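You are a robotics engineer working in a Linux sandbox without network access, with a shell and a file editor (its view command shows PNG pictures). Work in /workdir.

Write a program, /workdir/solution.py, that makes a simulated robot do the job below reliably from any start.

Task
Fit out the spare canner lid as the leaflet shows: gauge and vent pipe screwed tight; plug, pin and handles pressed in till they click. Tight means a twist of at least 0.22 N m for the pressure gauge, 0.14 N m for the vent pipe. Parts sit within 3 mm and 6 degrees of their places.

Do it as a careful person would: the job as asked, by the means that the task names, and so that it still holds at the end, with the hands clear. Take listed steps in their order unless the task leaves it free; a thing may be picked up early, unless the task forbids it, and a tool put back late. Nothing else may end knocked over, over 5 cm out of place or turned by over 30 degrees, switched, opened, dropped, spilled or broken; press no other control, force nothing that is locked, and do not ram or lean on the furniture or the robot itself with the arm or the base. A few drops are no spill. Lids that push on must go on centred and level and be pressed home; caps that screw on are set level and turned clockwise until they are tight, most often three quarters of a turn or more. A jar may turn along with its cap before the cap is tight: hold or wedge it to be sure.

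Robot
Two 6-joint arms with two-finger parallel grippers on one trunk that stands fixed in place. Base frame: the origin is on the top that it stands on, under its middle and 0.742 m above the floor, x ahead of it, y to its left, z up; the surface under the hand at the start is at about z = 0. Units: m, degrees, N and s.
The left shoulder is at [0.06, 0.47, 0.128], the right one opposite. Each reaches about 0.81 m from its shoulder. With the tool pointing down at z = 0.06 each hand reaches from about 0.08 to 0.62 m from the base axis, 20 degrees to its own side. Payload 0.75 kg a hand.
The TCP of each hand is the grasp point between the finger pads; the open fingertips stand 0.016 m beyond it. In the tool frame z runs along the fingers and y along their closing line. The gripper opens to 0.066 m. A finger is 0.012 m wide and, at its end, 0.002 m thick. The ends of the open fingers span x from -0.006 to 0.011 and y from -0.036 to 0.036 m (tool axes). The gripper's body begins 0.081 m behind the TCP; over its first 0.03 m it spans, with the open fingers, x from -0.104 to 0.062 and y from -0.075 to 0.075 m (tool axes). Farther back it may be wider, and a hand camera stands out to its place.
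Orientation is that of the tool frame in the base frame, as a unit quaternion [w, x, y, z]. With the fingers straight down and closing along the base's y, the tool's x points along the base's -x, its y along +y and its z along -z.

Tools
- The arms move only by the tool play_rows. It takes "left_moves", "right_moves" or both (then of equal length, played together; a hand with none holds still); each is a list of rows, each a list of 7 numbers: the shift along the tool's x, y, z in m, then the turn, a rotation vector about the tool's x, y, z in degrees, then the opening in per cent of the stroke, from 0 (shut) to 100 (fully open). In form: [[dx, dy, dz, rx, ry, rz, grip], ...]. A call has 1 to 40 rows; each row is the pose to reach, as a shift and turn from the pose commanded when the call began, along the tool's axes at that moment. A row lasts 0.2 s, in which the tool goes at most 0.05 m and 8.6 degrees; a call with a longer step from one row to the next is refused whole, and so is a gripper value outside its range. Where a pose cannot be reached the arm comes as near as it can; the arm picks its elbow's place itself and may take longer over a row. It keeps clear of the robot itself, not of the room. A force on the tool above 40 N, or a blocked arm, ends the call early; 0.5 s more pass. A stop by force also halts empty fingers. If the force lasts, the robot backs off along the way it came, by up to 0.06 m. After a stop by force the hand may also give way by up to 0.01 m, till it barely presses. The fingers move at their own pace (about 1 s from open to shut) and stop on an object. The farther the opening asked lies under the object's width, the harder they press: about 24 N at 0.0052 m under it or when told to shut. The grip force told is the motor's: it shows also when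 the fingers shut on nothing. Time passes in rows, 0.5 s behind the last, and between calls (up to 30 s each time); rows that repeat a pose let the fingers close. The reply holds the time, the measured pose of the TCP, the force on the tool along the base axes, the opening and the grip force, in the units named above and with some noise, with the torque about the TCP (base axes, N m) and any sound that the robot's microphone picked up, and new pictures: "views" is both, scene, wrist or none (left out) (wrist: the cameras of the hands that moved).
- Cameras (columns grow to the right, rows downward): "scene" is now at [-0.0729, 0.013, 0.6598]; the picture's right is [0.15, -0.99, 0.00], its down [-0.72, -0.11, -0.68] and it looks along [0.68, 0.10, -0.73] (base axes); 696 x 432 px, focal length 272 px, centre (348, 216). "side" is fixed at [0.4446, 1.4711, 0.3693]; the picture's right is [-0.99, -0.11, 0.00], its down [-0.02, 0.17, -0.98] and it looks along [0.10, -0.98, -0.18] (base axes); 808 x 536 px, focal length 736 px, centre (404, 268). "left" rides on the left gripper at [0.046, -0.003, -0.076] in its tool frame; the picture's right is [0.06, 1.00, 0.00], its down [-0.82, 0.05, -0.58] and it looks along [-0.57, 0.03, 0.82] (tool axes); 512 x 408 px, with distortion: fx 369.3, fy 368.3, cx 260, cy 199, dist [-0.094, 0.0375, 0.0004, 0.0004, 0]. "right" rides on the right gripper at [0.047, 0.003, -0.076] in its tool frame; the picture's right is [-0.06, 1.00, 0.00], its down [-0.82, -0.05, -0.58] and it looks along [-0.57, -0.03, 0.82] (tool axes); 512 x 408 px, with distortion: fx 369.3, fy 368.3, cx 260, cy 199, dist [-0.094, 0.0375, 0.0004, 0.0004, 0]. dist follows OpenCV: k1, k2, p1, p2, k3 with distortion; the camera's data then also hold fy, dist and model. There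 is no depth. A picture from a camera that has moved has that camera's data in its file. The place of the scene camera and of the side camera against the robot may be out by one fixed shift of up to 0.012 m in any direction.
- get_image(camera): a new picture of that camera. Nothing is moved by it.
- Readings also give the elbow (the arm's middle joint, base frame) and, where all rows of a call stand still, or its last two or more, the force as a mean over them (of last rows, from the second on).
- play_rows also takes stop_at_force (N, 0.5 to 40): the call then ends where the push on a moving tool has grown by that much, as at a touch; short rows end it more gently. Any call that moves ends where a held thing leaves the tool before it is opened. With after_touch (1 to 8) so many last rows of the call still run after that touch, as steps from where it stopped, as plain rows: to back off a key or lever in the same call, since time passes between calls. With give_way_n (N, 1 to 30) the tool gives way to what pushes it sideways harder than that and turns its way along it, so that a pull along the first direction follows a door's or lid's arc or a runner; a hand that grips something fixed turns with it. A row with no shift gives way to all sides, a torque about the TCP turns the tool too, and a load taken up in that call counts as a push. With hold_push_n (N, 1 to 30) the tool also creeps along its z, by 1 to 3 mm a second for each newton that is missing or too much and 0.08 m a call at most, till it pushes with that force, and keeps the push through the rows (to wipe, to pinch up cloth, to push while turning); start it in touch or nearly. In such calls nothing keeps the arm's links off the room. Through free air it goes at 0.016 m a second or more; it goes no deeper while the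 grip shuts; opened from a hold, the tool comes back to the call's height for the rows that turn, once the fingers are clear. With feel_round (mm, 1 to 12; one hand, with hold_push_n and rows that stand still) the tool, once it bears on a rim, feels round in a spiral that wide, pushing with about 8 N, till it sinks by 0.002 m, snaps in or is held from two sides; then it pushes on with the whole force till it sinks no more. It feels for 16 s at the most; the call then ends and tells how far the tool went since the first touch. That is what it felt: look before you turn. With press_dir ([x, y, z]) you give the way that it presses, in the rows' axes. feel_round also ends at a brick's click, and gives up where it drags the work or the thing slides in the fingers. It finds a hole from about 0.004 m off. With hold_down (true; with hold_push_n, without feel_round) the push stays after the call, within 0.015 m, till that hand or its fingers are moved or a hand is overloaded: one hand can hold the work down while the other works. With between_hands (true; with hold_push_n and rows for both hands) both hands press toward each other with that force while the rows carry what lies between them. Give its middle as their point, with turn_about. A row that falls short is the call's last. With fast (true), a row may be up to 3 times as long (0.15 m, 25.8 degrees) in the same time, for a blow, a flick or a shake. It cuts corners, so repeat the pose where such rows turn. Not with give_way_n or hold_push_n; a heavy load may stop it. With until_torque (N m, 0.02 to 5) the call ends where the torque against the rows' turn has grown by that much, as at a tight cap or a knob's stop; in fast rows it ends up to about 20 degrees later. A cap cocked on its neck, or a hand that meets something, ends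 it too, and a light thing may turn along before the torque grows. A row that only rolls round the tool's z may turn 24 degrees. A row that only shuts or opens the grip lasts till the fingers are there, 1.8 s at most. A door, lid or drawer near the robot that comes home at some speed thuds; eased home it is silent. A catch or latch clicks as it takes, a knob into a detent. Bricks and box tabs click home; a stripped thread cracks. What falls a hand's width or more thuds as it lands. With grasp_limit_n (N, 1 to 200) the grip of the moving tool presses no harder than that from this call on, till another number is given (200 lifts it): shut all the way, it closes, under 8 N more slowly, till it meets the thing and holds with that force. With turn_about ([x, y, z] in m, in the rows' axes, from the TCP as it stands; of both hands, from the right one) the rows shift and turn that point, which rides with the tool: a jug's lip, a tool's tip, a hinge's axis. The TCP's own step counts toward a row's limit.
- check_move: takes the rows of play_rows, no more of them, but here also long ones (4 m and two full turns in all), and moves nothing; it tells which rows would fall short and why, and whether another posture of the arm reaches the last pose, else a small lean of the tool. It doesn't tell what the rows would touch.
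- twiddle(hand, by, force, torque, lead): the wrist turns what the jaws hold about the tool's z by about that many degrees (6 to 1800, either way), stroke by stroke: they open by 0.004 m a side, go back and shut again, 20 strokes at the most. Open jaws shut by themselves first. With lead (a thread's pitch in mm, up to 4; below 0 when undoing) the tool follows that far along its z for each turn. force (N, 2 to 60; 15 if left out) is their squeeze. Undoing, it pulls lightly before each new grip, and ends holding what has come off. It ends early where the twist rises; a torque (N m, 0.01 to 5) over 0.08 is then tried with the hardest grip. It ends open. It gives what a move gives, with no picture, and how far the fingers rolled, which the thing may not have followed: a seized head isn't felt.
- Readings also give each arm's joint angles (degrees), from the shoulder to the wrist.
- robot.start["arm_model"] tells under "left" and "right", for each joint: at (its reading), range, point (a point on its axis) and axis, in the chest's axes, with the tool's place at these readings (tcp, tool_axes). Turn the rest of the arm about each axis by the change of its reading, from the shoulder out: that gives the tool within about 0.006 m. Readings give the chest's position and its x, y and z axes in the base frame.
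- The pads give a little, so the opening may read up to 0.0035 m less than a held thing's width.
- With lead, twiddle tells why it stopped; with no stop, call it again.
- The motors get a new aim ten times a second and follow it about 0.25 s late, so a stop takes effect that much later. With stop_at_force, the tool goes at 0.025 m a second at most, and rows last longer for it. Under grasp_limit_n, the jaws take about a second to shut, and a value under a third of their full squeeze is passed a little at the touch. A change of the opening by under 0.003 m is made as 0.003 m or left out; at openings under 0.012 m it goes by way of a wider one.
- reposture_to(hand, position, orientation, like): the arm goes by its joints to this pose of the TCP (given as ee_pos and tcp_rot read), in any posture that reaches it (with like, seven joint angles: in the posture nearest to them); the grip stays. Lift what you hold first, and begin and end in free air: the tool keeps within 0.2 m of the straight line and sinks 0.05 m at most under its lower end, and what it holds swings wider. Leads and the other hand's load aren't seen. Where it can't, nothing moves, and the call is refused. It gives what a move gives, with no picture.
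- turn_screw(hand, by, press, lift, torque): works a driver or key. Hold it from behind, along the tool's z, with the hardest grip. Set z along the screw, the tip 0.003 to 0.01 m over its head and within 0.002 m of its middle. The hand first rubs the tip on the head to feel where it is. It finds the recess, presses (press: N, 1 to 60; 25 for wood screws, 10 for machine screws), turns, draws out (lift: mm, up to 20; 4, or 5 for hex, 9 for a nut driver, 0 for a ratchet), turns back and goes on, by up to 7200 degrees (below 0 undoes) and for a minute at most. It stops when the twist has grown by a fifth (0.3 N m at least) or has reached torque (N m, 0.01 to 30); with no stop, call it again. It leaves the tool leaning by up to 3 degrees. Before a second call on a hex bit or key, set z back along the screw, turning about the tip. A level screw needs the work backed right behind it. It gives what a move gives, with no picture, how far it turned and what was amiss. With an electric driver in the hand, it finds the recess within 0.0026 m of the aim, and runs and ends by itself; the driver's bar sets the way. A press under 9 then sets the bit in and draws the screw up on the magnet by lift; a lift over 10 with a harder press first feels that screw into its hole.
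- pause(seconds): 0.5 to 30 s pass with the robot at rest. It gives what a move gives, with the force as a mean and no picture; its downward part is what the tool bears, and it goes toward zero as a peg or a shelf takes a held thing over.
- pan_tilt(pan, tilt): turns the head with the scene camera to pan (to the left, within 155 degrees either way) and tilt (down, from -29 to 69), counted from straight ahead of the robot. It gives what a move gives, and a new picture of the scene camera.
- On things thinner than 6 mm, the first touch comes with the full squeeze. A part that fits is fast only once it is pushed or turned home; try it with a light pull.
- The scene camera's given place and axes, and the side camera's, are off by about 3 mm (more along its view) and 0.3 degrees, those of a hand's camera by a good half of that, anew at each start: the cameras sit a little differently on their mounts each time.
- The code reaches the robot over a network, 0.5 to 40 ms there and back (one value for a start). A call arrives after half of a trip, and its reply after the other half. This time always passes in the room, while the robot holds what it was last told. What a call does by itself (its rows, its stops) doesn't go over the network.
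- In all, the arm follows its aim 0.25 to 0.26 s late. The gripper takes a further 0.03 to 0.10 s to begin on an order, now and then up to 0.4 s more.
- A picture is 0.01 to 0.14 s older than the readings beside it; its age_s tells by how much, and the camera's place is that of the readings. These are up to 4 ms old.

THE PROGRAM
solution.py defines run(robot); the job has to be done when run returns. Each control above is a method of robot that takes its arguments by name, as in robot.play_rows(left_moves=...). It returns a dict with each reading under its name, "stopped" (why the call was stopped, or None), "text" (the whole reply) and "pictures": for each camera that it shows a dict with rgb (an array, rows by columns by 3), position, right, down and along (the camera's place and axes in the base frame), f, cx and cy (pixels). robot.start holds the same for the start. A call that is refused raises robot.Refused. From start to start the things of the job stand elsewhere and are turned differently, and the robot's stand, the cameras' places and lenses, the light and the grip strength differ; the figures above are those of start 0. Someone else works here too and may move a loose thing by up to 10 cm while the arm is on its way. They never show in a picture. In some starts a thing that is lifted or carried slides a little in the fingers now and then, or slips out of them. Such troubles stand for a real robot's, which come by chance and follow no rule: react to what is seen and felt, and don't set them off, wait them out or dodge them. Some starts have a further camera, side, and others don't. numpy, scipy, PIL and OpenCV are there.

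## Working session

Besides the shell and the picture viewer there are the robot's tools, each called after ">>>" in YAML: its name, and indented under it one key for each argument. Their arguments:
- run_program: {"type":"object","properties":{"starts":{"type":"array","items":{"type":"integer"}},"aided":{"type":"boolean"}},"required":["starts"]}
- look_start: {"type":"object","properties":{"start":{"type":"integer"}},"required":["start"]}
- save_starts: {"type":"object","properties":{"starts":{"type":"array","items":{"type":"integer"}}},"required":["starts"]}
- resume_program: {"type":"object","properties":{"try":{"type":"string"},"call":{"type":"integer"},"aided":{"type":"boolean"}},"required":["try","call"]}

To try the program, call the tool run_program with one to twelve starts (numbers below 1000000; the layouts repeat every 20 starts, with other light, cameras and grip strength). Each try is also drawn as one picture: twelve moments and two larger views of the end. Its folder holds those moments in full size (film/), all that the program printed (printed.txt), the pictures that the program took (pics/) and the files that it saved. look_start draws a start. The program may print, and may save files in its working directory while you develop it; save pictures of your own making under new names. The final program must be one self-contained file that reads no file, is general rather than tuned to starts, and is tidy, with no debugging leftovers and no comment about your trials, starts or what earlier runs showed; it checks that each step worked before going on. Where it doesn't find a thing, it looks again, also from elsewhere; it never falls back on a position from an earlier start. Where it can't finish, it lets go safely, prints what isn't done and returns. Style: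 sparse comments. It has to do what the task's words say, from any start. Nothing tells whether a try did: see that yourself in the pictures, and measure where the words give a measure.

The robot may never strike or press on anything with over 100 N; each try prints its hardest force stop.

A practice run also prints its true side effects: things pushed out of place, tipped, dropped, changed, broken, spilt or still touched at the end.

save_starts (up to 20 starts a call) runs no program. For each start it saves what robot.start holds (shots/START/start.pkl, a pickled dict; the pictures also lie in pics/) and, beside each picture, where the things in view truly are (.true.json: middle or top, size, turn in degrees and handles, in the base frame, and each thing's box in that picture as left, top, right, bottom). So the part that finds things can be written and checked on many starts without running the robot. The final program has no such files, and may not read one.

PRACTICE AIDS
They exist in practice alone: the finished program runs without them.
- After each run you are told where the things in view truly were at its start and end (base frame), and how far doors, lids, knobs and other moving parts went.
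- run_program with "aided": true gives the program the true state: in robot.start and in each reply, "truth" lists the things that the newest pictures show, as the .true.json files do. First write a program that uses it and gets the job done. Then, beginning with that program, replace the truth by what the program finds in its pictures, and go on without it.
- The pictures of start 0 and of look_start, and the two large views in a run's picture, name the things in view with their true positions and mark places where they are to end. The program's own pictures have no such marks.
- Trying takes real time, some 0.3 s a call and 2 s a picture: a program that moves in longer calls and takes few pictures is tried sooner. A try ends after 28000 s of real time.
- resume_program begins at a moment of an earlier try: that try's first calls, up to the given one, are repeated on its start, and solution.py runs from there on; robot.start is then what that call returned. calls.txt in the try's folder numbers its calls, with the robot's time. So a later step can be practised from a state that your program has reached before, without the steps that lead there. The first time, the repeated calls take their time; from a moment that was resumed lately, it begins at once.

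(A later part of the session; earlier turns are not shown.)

```bash
cd /workdir && sed -n 620,1200p solution.py
```

```text
def sunk(kind, T, known):
    """How deep a part at T would be in the table, the board or the lid."""
    return max(0, -clearance(apply(T, kind.hull), 0, [solid for solid in known if solid.half[0] > 0.1]))


def merit(kind, fit, views, known):
    """How well a fitted part agrees with the edges and colours, and with what it has to rest on."""
    inside = apply(fit.T, kind.middle + 0.8 * (kind.hull - kind.middle))
    share = np.concatenate([view.lookup(view.painted(kind), view.pixels(inside))[view.shows(inside)] for view in views])
    colour = min(1, 0.4 + 2 * share.sum() / (len(share) + 1))
    afloat = clearance(apply(fit.T, kind.hull), 0, known)
    support = 1 / (1 + (afloat / 0.012) ** 4 + (sunk(kind, fit.T, known) / 0.006) ** 4)
    on_edge, on_back = kind in (WASHER, RING) and abs(fit.T[2, 2]) < 0.4, kind is HANDLE and fit.T[2, 2] < -0.5
    return fit.quality * colour * support * 0.7 ** on_edge * 0.85 ** on_back * 0.8 ** (len(views) == 1)


def dial_side(T, views):
    """Positive if the gauge's printed dial lies on the side of its own y, negative if on the other."""
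    u, v = np.mgrid[-24:25, -24:25] * MM
    evidence = 0
    for view, side in itertools.product(views, (1, -1)):
        face = apply(T, np.stack([u, np.full(u.shape, side * 11.2 * MM), v + 50 * MM], -1))
        square_on = side * T[:3, 1] @ unit(view.T[:3, 3] - face[24, 24])
        inside = (np.hypot(u, v) < 21 * MM) & view.shows(face)
        if 0.3 < square_on < 0.9 and inside.sum() > 400:
            grey = view.lookup(view.smooth.mean(2), view.pixels(face))
            ink = (cv2.morphologyEx(grey, cv2.MORPH_CLOSE, np.ones((5, 5))) - grey > 0.17 * grey + 12)[inside].mean()
            evidence += side * square_on * np.clip(ink / 0.05 - 1, -1, 1)
    return evidence


# ---------------------------------------------------------------- arms

LINKS = np.array([[0, 0, 0], [0, 0, 0], [0.0595, 0, 0.3], [0, 0, 0.2], [0, 0, 0.1], [0, 0, 0.1997]])
AXES = np.array([Z, Y, Y, Z, Y, Z])
LOW, HIGH = rad([-175, -104, 2, -175, -105, -175]), rad([175, 70, 178, 175, 126, 175])
MASSES = [(1, (0.02, 0, 0.2), 0.8), (2, (0, 0, 0.1), 0.35), (3, (0, 0, 0.05), 0.4),
          (4, (0, 0, 0.05), 0.12), (5, (-0.005, 0, -0.115), 0.6)]
SAG = rad([0, 0.155, 0.11, 0.6, 0.5, 0])
DEAD_BAND = rad([0.22, 0.57, 0.42, 0.17, 0.12, 0.33])
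STIFFNESS = np.array([43, 265, 227, 10.4, 37, 10.4])
STROKE, ROLL = 0.066, np.eye(6)[5]


def frames(q):
    """The frame after each joint, from the shoulder; the last one is the tool's."""
    links = (pose(rot(axis * value), link) for link, axis, value in zip(LINKS, AXES, q))
    return list(itertools.accumulate(links, np.matmul))


def jacobian(q, point=(0, 0, 0)):
    chain = frames(q)
    tip = apply(chain[-1], point)
    axes = np.array([T[:3, :3] @ axis for T, axis in zip(chain, AXES)])
    return np.c_[np.cross(axes, tip - np.array(chain)[:, :3, 3]), axes].T


def sag(q):
    chain = frames(q)
    torque = [sum(np.cross(apply(chain[i], at) - chain[j][:3, 3], -9.8 * kg * Z)
                  for i, at, kg in MASSES if i >= j) @ chain[j][:3, :3] @ AXES[j] for j in range(6)]
    return SAG * torque


def joints_for(T, flipped=False):
    wrist = T[:3, 3] - LINKS[5, 2] * T[:3, 2]
    upper, fore, far = norm(LINKS[2]), LINKS[3, 2] + LINKS[4, 2], norm(wrist)
    if not 0.1 < far < upper + fore:
        return None
    bend = np.arctan2(LINKS[2, 0], LINKS[2, 2])
    waist = np.arctan2(wrist[1], wrist[0])
    shoulder = (np.arctan2(np.hypot(*wrist[:2]), wrist[2]) - bend
                - np.arccos((upper ** 2 + far ** 2 - fore ** 2) / (2 * upper * far)))
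    elbow = np.arccos((far ** 2 - upper ** 2 - fore ** 2) / (2 * upper * fore)) + bend
    M, s = (rot(Z * waist) @ rot(Y * (shoulder + elbow))).T @ T[:3, :3], -1 if flipped else 1
    return np.array([waist, shoulder, elbow, np.arctan2(s * M[1, 2], s * M[0, 2]),
                     s * np.arccos(np.clip(M[2, 2], -1, 1)), np.arctan2(s * M[2, 1], -s * M[2, 0])])


def facing(yaw=0.0, pitch=0.0):
    """Fingers down and the camera looking toward yaw; pitch swings the fingers that way."""
    return spin(Z, yaw) @ spin(Y, 180 - pitch)


class Arm:
    """One arm: its readings, its calibration against the lid, and moves that allow for friction."""

    def __init__(self, robot, side):
        self.robot, self.side, self.sign = robot, side, 1 if side == 'left' else -1
        start = robot.start
        self.shoulder = shift(np.add(start['chest position'], start['arm_model'][side]['point'][1]))
        self.clicks, self.surveys, self.sight = 0, 0, None
        self.parking = rad([-10 * self.sign, -25, 95, 0, 105, 0])
        self.read(start)
        picture = start['pictures'][side]
        self.nominal_mount = pose(inv(frames(self.q)[-1])[:3, :3] @ self.camera_axes(picture),
                                  (0.0464, -0.0028 * self.sign, -0.0761))
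        self.home = shift((-0.3, 0, 0)) @ self.shoulder
        self.sightings, self.finger_info, self.finger_pull = [], np.zeros((6, 6)), np.zeros(6)
        self.adopt(np.zeros(18))
        self.opening, self.trim = STROKE, np.zeros(6)
        self.lose_aim()

    @staticmethod
    def camera_axes(picture):
        axes = np.array([picture['right'], picture['down'], picture['along']]).T
        return Rotation.from_matrix(axes).as_matrix()

    def read(self, reply):
        self.reply, side = reply, self.side
        R = Rotation.from_quat(np.roll(reply[side + '_tcp_rot'], -1)).as_matrix()
        if side in reply.get('pictures', {}) and hasattr(self, 'nominal_mount'):
            R = self.camera_axes(reply['pictures'][side]) @ self.nominal_mount[:3, :3].T
        told = rad(np.delete(reply[side + '_joint angles'], 2)) * np.where(AXES[:, 2], -self.sign, 1)
        q = joints_for(inv(self.shoulder) @ pose(R, reply[side + '_ee_pos']), told[4] < 0)
        self.q = told if q is None or np.abs(q - told).max() > rad(3) else q
        self.gap = reply[side + '_finger_gap']
        self.force = np.array(reply[side + '_contact_force'])
        self.clicks += any(word in str(reply.get('heard')) for word in ('snap', 'click'))
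        self.torque = -R[:, 2] @ reply[side + '_wrist_torque']

    def adopt(self, errors):
        self.errors = errors
        self.base, self.offset = self.home @ twist(errors[:6]), errors[6:12]
        self.mount = twist(errors[12:]) @ self.nominal_mount

    def tool(self, q=None):
        return self.base @ frames((self.q if q is None else q) + self.offset)[-1]

    def camera(self, q):
        return self.tool(q) @ self.mount

    def joints(self, T, margin=4):
        q = joints_for(inv(self.base) @ T)
        if q is None:
            return None
        q = q - self.offset
        inside = (q > LOW + rad(margin)).all() and (q < HIGH - rad(margin)).all()
        return q if inside and q[2] > rad(24 + margin) and q[4] > rad(8 + margin) else None

    def calibrate(self, view, fit):
        """Add a sighting of the lid; refit stand, joint offsets and camera mount to all of them."""
        seen = inv(view.T) @ fit.T
        doubt = 4 * np.linalg.inv(fit.info + spread(30, 10)) + np.linalg.inv(spread(0.4, 0.15))
        self.sightings.append((view.q, seen, np.linalg.cholesky(np.linalg.inv(doubt)).T))
        prior = np.r_[np.diag(spread((100, 100, 2.5), (0.2, 0.2, 10))), rad([0.5, 1, 1, 2.5, 2.5, 2.5]) ** -2,
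                      np.diag(spread(2, 0.2))]
        prior = np.diag(prior)
        prior[12:, 12:] += self.finger_info
        centre = np.linalg.solve(prior, np.r_[np.zeros(12), self.finger_pull])

        def misfit(errors):
            self.adopt(errors)
            return np.concatenate([W @ untwist(inv(self.camera(q) @ M)) for q, M, W in self.sightings])

        x = self.errors
        for turn in range(4):
            r = misfit(x)
            J = np.array([misfit(x + step) - r for step in np.eye(18) * 1e-6]).T / 1e-6
            weight = np.repeat(1 / (1 + (r.reshape(-1, 6) ** 2).sum(1) / 30), 6) if turn > 1 else np.ones(len(r))
            x = x - np.linalg.solve(J.T @ (J * weight[:, None]) + prior, J.T @ (weight * r) + prior @ (x - centre))
        self.adopt(x)

    def rows(self, aims):
        back = inv(frames(self.aim)[-1])
        steps = np.array([untwist(back @ frames(aim)[-1]) for aim in aims])
        rows = np.c_[steps[:, :3], deg(steps[:, 3:]), np.full(len(steps), 100 * self.opening / STROKE)]
        return {self.side + '_moves': rows.tolist()}

    def may_go(self, q):
        """Asks the robot whether it would let the arm go there, with a little to spare."""
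        aims = [*np.linspace(self.aim, q - sag(q), 8)[1:], q - sag(q) + rad([0, 0, 0.8, 0, 0, 0])]
        (name, rows), = self.rows(aims).items()
        for before, row in zip(rows, rows[1:]):
            if norm(np.subtract(row, before)[3:6]) > 180:
                row[3:6] = np.multiply(row[3:6], 1 - 360 / norm(row[3:6])).tolist()
        text = self.robot.check_move(**{name: rows})['text']
        return str(len(rows)) not in text.split('(')[0]

    def play(self, aims, may_stop=False, **options):
        """Send joint aims as rows; tells whether the call stopped early."""
        steps, aim = [], self.aim
        for goal in aims:
            step = untwist(inv(frames(aim)[-1]) @ frames(goal)[-1])
            n = 1 + int(max(norm(step[:3]) / 0.035, norm(step[3:]) / rad(7.5), np.abs(goal - aim).max() / rad(9)))
            steps += list(np.linspace(aim, goal, 1 + (n if (goal - aim)[:5].any() else 1))[1:])
            aim = goal
        for k in range(0, len(steps), 40):
            self.read(self.robot.play_rows(**self.rows(steps[k:k + 40]), **options))
            self.aim = steps[k:k + 40][-1]
            if 'out of reach' in self.reply['text'] and np.abs(self.q - self.aim).max() > rad(5):
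                self.lose_aim()
                raise Trouble('the arm fell short')
            if self.reply['stopped']:
                self.lose_aim()
                if may_stop:
                    return True
                raise Trouble(self.reply['stopped'])
        return False

    def lose_aim(self):
        self.wind, self.goal = np.zeros(6), self.q
        self.aim = self.q - sag(self.q) + self.trim

    def anchor(self):
        """In free air: take up where the joints have come to rest against their aim."""
        ideal = self.q - sag(self.q) + self.wind
        self.goal, self.trim = self.q, np.clip(self.aim - ideal, -rad(0.6), rad(0.6))
        self.aim = ideal + self.trim

    def follow(self, path, touching=False):
        """Move through joint positions, leading each joint by its sag and its friction."""
        if not touching:
            self.anchor()
        fading, aims = 0.5 ** (min(1, np.abs(path[-1] - self.goal).max()) / len(path)), []
        for q in path:
            self.wind = np.clip(self.wind + 4 * (q - self.goal), -DEAD_BAND, DEAD_BAND)
            self.goal, self.trim = q, self.trim * fading
            aims.append(q - sag(q) + self.wind + self.trim)
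        self.play(aims + aims[-1:])

    def relax(self):
        """Stop pressing on whatever the hand touches."""
        self.wind, self.goal = np.zeros(6), self.q
        self.play(np.linspace(self.aim, self.q - sag(self.q) + self.trim, 4)[1:], may_stop=True)

    def swing(self, *stops):
        """Move by the joints through some positions, easing in and out."""
        stops = np.array([self.q, *stops])
        way = np.r_[0, np.cumsum(np.abs(np.diff(stops, axis=0) * [1, 1, 1, 0.7, 0.7, 0.5]).max(1) + 1e-9)]
        n = int(way[-1] / rad(3)) + 2
        ease = way[-1] * (1 - np.cos(np.pi * np.arange(1, n + 1) / n)) / 2
        self.follow(np.array([np.interp(ease, way, joint) for joint in stops.T]).T)

    def slide(self, T, step=0.012, touching=False):
        """Move the tool along a straight line."""
        start = self.tool(self.goal if touching else self.q)
        change = untwist(inv(start) @ T)
        n = int(max(norm(change[:3]) / step, norm(change[3:]) / rad(4))) + 1
        path = [self.joints(between(start, T, k / n), margin=0) for k in range(1, n + 1)]
        if any(q is None for q in path) or np.abs(np.diff([self.q] + path, axis=0)).max() > 1:
            raise Trouble('out of reach')
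        self.follow(path, touching)

    def settle(self, T, point=(0, 0, 0), within=(0.4, 0.4, 1.0), tilt=1.0, tries=14):
        """Nudge the joints until the tool's point is within so many mm of where T has it."""
        tolerance = np.r_[np.multiply(within, MM), rad([tilt] * 3)]
        for _ in range(tries):
            now = self.tool()
            error = np.r_[apply(T, point) - apply(now, point), rotvec(T[:3, :3] @ now[:3, :3].T)] / tolerance
            self.anchor()
            if norm(error[:2]) < 1 and np.abs(error[2:]).max() < 1:
                return True
            J = np.kron(np.eye(2), self.base[:3, :3]) @ jacobian(self.q + self.offset, point) / tolerance[:, None]
            grain = rad([0.08, 0.2, 0.15, 0.3, 0.25, 0.5])
            options = []
            for used in map(np.array, itertools.product((False, True), repeat=6)):
                dq = np.zeros(6)
                A = J[:, used]
                dq[used] = np.linalg.solve(A.T @ A + np.diag(0.02 / grain[used] ** 2), A.T @ error)
                noise = 0.2 * (np.array([0.1, 0.15, 0.15, 0.1, 0.1, 0.1]) * rad(1) * norm(J, axis=0))[used] ** 2
                options.append((norm(J @ dq - error) ** 2 + noise.sum() + 9 * (not used.any()), dq))
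            dq = np.clip(min(options, key=by_cost)[1], -0.03, 0.03)
            wind = np.where(dq == 0, 0.7 * self.wind, np.clip(self.wind + 12 * dq, -0.8 * DEAD_BAND, 0.8 * DEAD_BAND))
            wind = np.where(dq * self.wind > 0, np.sign(dq) * np.maximum(np.abs(wind), np.abs(self.wind)), wind)
            change, self.wind = 0.8 * dq + wind - self.wind, wind
            self.play([self.aim + change * t for t in (0.6, 1)])
        return False

    def roll(self, to, pace, **options):
        """Turn the last joint alone, to so many degrees."""
        way = rad(to) - self.aim[5]
        n = int(abs(way) / rad(pace)) + 1
        self.wind[5] = np.sign(way) * DEAD_BAND[5]
        return self.play([self.aim + ROLL * way * min(k / n, 1) for k in range(1, n + 2)], **options)

    def push(self, force, **options):
        """Creep straight down until the tool bears with this force."""
        down = -frames(self.aim)[-1][2, :3]
        stopped = self.play([self.aim] * 3, may_stop=True, hold_push_n=force, press_dir=down.tolist(), **options)
        self.lose_aim()
        return stopped

    def bear(self, force, point):
        """Lead the soft joints by just so much that the tool's point presses straight down."""
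        lead = -force * jacobian(self.goal, point)[2] / STIFFNESS
        return self.play([self.goal - sag(self.goal) + self.wind + self.trim + lead] * 3, may_stop=True)

    def feel(self):
        """Feel round for a hole. The robot's aim wanders meanwhile, and only a stop brings it back."""
        if not self.push(8, feel_round=4):
< truncated lines 293-312 >
...a[:3, 3]) @ T


# ---------------------------------------------------------------- planning

FINGERTIP = np.array([4, 0, 16]) * MM
SLANTS = 12, 25, 33, 40, 47, 54, 62, 75, 90, 105, 120, 130, 140, 150, 165
DEPTHS = 2.5, 4, 6, 9, 13


def hand_points(gap):
    """Points on the gripper in its tool frame, and the room that each should keep."""
    points = []
    for back in (0, 3, 6, 10, 15, 21, 28, 36, 45, 53, 61, 70):
        low, high = np.interp(back, (0, 68), (-1.1, -26)), np.interp(back, (0, 44, 61), (8.9, 17, 26))
        for x in np.linspace(low, high, 3 + back // 20):
            for y in (0.1 * max(back - 16, 0), 2 + 0.45 * min(back, 55)):
                points += [(x, sign * (y + gap / 2 / MM), 16 - back) for sign in (1, -1)]
    points += itertools.product((-20, 0, 20), np.linspace(-75, 75, 11), (-62,))
    points += itertools.product((-22, 22), np.linspace(-75, 75, 7), (-85, -111))
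    points += itertools.product(np.linspace(-105, -40, 4), (-25, 0, 25), (-85, -135))
    points += itertools.product((32, 47, 62), (-22, 0, 22), (-72, -111))
    points = np.array(points) * MM
    return points, np.interp(points[:, 2], (-0.07, 0.016), (4 * MM, 0))


def limb_points(arm, q):
    chain = [arm.base @ T for T in frames(q + arm.offset)]
    return np.vstack([np.linspace(chain[2][:3, 3], chain[4][:3, 3], 7), apply(chain[5], [(0, 0, -0.15)])])


def stand_solids(arm):
    stand = placed([disc(112, -128, -114), disc(72, -114, -55), disc(58, -55, 10)], arm.base)
    mast = [disc(55, 0, 75), disc(35, 0, 600).moved(shift((0.005, 0, 0.02)) @ spin(Y, -20))]
    return stand + placed(mast, arm.base @ inv(arm.shoulder))


def arm_solids(arm):
    chain = [arm.base @ T for T in frames(arm.q + arm.offset)]
    return [disc(60, 0, 310, x=15).moved(chain[1]), disc(50, -30, 340).moved(chain[2]),
            block(83, 75, -200, -65, x=-21).moved(chain[5]), block(25, 60, -65, 16).moved(chain[5])]


class Grasp:
    """A way to hold a part: the tool's pose in the part's frame, and what that costs."""

    def __init__(self, kind, index, azimuth, slant, depth, spare=14):
        frame, self.width = kind.grips[index]
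        self.key = index, slant, depth, 0 if kind.round else azimuth
        self.upright = slant == 0 and frame[2, 2] > 0.9 and frame[0, 3] == 0
        self.pad = np.array([0 if self.upright and kind.finish == 'screw' else 3, 0, 16 - depth]) * MM
        self.frame = frame @ spin(Z, azimuth)
        self.T = self.frame @ spin(Y, 180 - slant) @ shift(-self.pad)
        self.squared = np.array([kind is not GAUGE or self.width < 0.05, False, True])
        self.opening = min(self.width + spare * MM, STROKE)
        askew = abs(frame[2, 1]) * (kind is not HANDLE) * (1 + kind.round)
        self.cost = 2.5 / depth + 20 * abs(frame[0, 3]) + askew - 0.5 * self.upright

    def fits(self, gap):
        return -4.5 * MM < gap - self.width < 1.5 * MM


class Planner:
    """Chooses grasps, viewpoints and routes that the arm reaches and that touch nothing."""

    def __init__(self, job, arm, part=None, cramped=False):
        self.arm, self.part, self.scene = arm, part, job.scene(arm, part)
        self.spare, self.least_room = (7, -0.8 * MM) if cramped else (14, 0.8 * MM)
        self.kind, self.hands, self.grasps, self.pick_costs = part and part.kind, {}, [], {}

    def hand(self, gap):
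        if gap not in self.hands:
            self.hands[gap] = hand_points(gap)
        return self.hands[gap]

    def room(self, tools, gap, extra=(), care=1):
        points, margins = self.hand(gap)
        return clearance(np.array([apply(T, points) for T in tools]), care * margins, self.scene + list(extra))

    def allowed(self, *tools, ask=True):
        """Close to its own body the robot refuses some poses."""
        points, stand = self.hand(STROKE)[0], stand_solids(self.arm)
        return all(nearest(stand, apply(T, points)).min() > (0.055 if ask else 0.04)
                   or ask and self.arm.may_go(self.arm.joints(T, margin=-9)) for T in tools)

    def strain(self, tools, margin=4):
        """How awkward these tool poses are for the arm; None if it cannot take them one after another."""
        qs = [self.arm.joints(T, margin) for T in tools]
        if any(q is None for q in qs) or np.abs(np.diff(qs, axis=0)).max(initial=0) > 0.8:
            return None
        q = deg(qs[0])
        return ((angle(tools[0][:3, 2], -Z) / 50) ** 2 + (q[5] / 300) ** 2 + (q[3] / 150) ** 2
                + max(0, 55 - q[2]) ** 2 / 600 + max(0, 35 - q[4]) ** 2 / 400)

    def pick_poses(self, T, grasp):
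        at = T @ grasp.T
        return [at, shift(Z * 0.035) @ at, at @ shift(-Z * 0.02), at @ shift(-Z * 0.045)]

    def pick_cost(self, T, grasp):
        key = T.tobytes(), grasp
        if key not in self.pick_costs:
            at, above, *back = self.pick_poses(T, grasp)
            own = placed(self.kind.shape, T)
            room = min(self.room([at], grasp.width + 2 * MM), self.room([at], grasp.opening))
            fine = (room > self.least_room and self.room([at, *back], grasp.opening, own) > self.least_room
                    and self.room([at], grasp.width + 2 * MM, own) > -1.2 * MM
                    and clearance(limb_points(self.arm, self.arm.joints(at)), 0.05, self.scene) > 0
                    and self.allowed(at, above, back[-1], ask=T is self.part.T))
            self.pick_costs[key] = 0.8 * np.exp(-room / (2.5 * MM)) if fine else np.inf
        return self.pick_costs[key]

    def place_poses(self, T, grasp):
        at = T @ grasp.T
        return [at, shift(Z * (self.kind.entry + 0.02)) @ at, at @ shift(-Z * 0.04)]

    def best_place(self, places, grasp, held=False):
        """The cheapest place for the part in this grasp, as (cost, place); until it is held, with room to spare."""
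        margin, care, needed = (1.5, 1, -1.5 * MM) if held else (4, 2, 0.5 * MM)
        options = [(self.strain(self.place_poses(T, grasp), margin), k) for k, T in enumerate(places)]
        best = np.inf, None
        for strain, k in sorted(option for option in options if option[0] is not None):
            if strain >= best[0]:
                break
            at, above, back = self.place_poses(places[k], grasp)
            room = min(self.room([at, between(at, above, 0.5), above], grasp.width, care=care),
                       self.room([at, back], grasp.opening, care=care))
            cost = strain + 0.8 * np.exp(-max(room, needed) / (2.5 * MM))
            if room > needed and cost < best[0] and self.allowed(at, above, back):
                best = cost, places[k]
        return best

    def picks(self, T):
        """Reachable grasps of the part where it lies at T, the easiest first."""
        if not self.grasps:
            slants = [0, 180] + [sign * slant for sign in (1, -1) for slant in SLANTS]
            for index, (frame, _) in enumerate(self.kind.grips):
                azimuths = range(0, 360, 15 if self.kind.round and frame[2, 2] > 0.9 else 180)
                self.grasps += [Grasp(self.kind, index, *choice, self.spare)
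                                for choice in itertools.product(azimuths, slants, DEPTHS)]
        tools = T @ np.array([grasp.T for grasp in self.grasps])
        tips = apply_all(tools, np.array([[-1, 0, 16], [9, 0, 16], [-104, 0, -81], [68, 0, -66]]) * MM)
        fair = (tools[:, 2, 2] < -0.4) & (np.abs(tools[:, 2, 1]) < 0.68) & (tips[..., 2].min(1) > 0)
        found = []
        for grasp, tool in itertools.compress(zip(self.grasps, tools), fair):
            strain = None if self.arm.joints(tool) is None else self.strain(self.pick_poses(T, grasp))
            if strain is not None:
                again = sum(np.exp(-norm((tool - tried) * [2, 2, 2, 50]) ** 2) for tried in self.part.tried)
                found.append((strain + grasp.cost + 2 * tool[2, 1] ** 2 + again, grasp))
        return sorted(found, key=by_cost)

    def transfer(self, T, places, costs):
        """The best (cost, grasp) that takes the part from T to one of the places in one go."""
        best = np.inf, None
        for cost, grasp in self.picks(T):
            if cost >= best[0]:
                break
            if grasp.key not in costs:
                costs[grasp.key] = self.best_place(places, grasp)[0]
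            if cost + costs[grasp.key] < best[0]:
                best = min(best, (cost + costs[grasp.key] + self.pick_cost(T, grasp), grasp), key=by_cost)
        return best

    def free_spots(self):
        """Roomy places on the board or on the table beside it."""
        spots = np.array([(x, y * self.arm.sign, 0)
                          for x in np.arange(-0.22, 0.145, 0.01) for y in np.arange(0.15, 0.455, 0.01)])
        off_board = BOARD[0].distance(spots + Z * 0.006)
        spots[off_board < 0, 2] = 0.012
        inward = (BOARD[0].half - np.abs(apply(BOARD[0].back, spots)))[:, :2].min(1)
        to_rim = np.where(off_board < 0, inward + 0.01, off_board)
        room = np.minimum(to_rim, nearest([solid for solid in self.scene if solid not in BOARD], spots + Z * 0.008))
        ease = np.minimum(room, self.kind.radius + 0.025)
        ease -= 0.1 * np.abs(norm(spots - self.arm.base[:3, 3], axis=1) - 0.36)
        ease -= 0.3 * np.maximum(0.14 - nearest(stand_solids(self.arm), spots), 0)
        return [spots[k] for k in peaks(ease, spots, 0.08, 3) if room[k] > self.kind.radius + 4 * MM]

    def plan(self, seats):
        """A grasp that leads to the seats; with it, if that takes two goes, places to set the part down."""
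        costs = {}
        best = *self.transfer(self.part.T, seats, costs), None
        movable = any(self.pick_cost(self.part.T, grasp) < np.inf for _, grasp in self.picks(self.part.T))
        for rest in self.kind.rests if best[0] > 3.5 and movable else ():
            yaws = [0] if self.kind.round and rest[2, 2] > 0.9 else range(0, 360, 30)
            stops = [shift(spot) @ spin(Z, yaw) @ rest for spot in self.free_spots() for yaw in yaws]
            dead_end = 20 + 5 * (abs(rest[2, 2] - self.part.T[2, 2]) < 0.3)
            onward = [min(self.transfer(T, seats, costs)[0], dead_end) for T in stops]
            for allowed in (0.5, 1.5, 3):
                places = [T @ alike for T, cost in zip(stops, onward) if cost < min(onward) + allowed
                          for alike in self.kind.alike]
                cost, grasp = self.transfer(self.part.T, places, {})
                best = min(best, (cost + min(onward, default=0) + allowed + 1, grasp, places), key=by_cost)
                if grasp:
                    break
        return best[1:]

    def route(self, goal, load=np.zeros((0, 3))):
        """Joint positions that lead to the goal through free air."""
        arm = self.arm
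        points, margins = self.hand(round(arm.gap, 3))
        points, margins = np.vstack([points, load]), np.r_[margins, np.zeros(len(load))]

        def room(qs, wanted):
            wanted = np.reshape(wanted, (-1, 1))
            return min(clearance(np.array([apply(arm.tool(q), points) for q in qs]), margins + wanted, self.scene),
                       clearance(np.array([limb_points(arm, q) for q in qs]), 0.045 + wanted, self.scene))

        ends = [room([q], 0) - 2 * MM for q in (arm.q, goal)]

        def free(a, b):
            qs = np.linspace(a, b, 2 + int(np.abs((b - a) * [1, 1, 1, 0.6, 0.6, 0.3]).max() / rad(2.5)))
            tips = np.array([arm.tool(q)[:3, 3] for q in qs])
            wanted = [least + ample * norm(tips - arm.tool(q)[:3, 3], axis=1) / 0.07
                      for least, q in zip(ends, (arm.q, goal))]
            return room(qs, np.minimum(np.minimum(*wanted), ample)) > 0

        def ways_out(q):
            T = arm.tool(q)
            ways = [arm.joints(shift(Z * up) @ T @ shift(-Z * back), margin=1)
                    for up, back in ((0.03, 0), (0.07, 0), (0.12, 0), (0, 0.04), (0.04, 0.05), (0.1, 0.05))]
            ways += [q + rad([0, -lift, 0.35 * lift, 0, 0, 0]) for lift in (8, 16, 26, 38)]
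            return [q] + [way for way in ways if way is not None and way[1] > rad(-45)
                          and np.abs(way - q).max() < 1.2 and free(q, way)]

        for ample in (0.018, 0.008) if self.allowed(arm.tool(goal)) else ():
            if free(arm.q, goal):
                return [goal]
            ways = [[arm.q, a, b, goal] for a, b in itertools.product(ways_out(arm.q), ways_out(goal))]
            for stops in sorted(ways, key=lambda stops: np.abs(np.diff(stops, axis=0)[:, :5]).max(1).sum()):
                if free(*stops[1:3]):
                    return stops[1:]
        return None

    def viewpoints(self, point, radius):
        """Routes, each from where the arm then is, to see a point from well separated directions."""
        options, rays = [], []
        for yaw, pitch, far in itertools.product(range(0, 360, 20), (-25, -5, 15), (1, 1.25, 1.6)):
            T = self.arm.aimed_at(point, yaw, pitch, (0.15 + radius) * far)
            q, eye = self.arm.joints(T), (T @ self.arm.mount)[:3, 3]
            if q is not None and not covered(self.scene, [point + (radius + 0.01) * unit(eye - point)], eye)[0]:
                options.append((q, T, unit(eye - point), far))
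        while options:
            worth = [min([60] + [angle(ray, other) for other in rays]) - 40 * far
                     - 5 * np.abs(q - self.arm.q).max() + 10 * ray[2] for q, _, ray, far in options]
            q, T, ray, _ = options.pop(int(np.argmax(worth)))
            stops = T[2, 3] > point[2] + 0.045 and self.room([T], STROKE) > 0.02 and self.route(q)
            if stops:
                rays.append(ray)
                yield stops

    def overviews(self, spots, turn):
        """Joint positions from which, between them, the camera sees these spots from above."""
        arm, sight, options = self.arm, self.arm.sight, []
        inner = cv2.erode(sight.free.astype(np.uint8), np.ones((37, 37), np.uint8)) > 0
        for spot, yaw, pitch in itertools.product(spots[::len(spots) // 30 + 1], range(turn, 360, 60), (-22, 5)):
            T = arm.aimed_at(spot, yaw, pitch, 0.29)
            q, camera = arm.joints(T), T @ arm.mount
            if q is not None and abs(q[5]) < rad(125):
                local, rays = apply(inv(camera), spots), camera[:3, 3] - spots
                shown = sight.lookup(inner, sight.project(local)) & (local[:, 2] > 0.1) & (norm(rays, axis=1) < 0.38)
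                options.append((q, T, shown & (unit(rays)[:, 2] > 0.6) & ~covered(self.scene, spots, camera[:3, 3])))
        chosen, unseen = [], np.ones(len(spots), bool)
        while options:
            q, T, shown = options.pop(int(np.argmax([(option[2] & unseen).sum() for option in options])))
            if (shown & unseen).sum() < 3:
                break
            if self.room([T], STROKE) > 0.025 and clearance(limb_points(arm, q), 0.07, self.scene) > 0:
                chosen.append(q)
                unseen &= ~shown
        return sorted(chosen, key=lambda q: -arm.sign * q[0])
```

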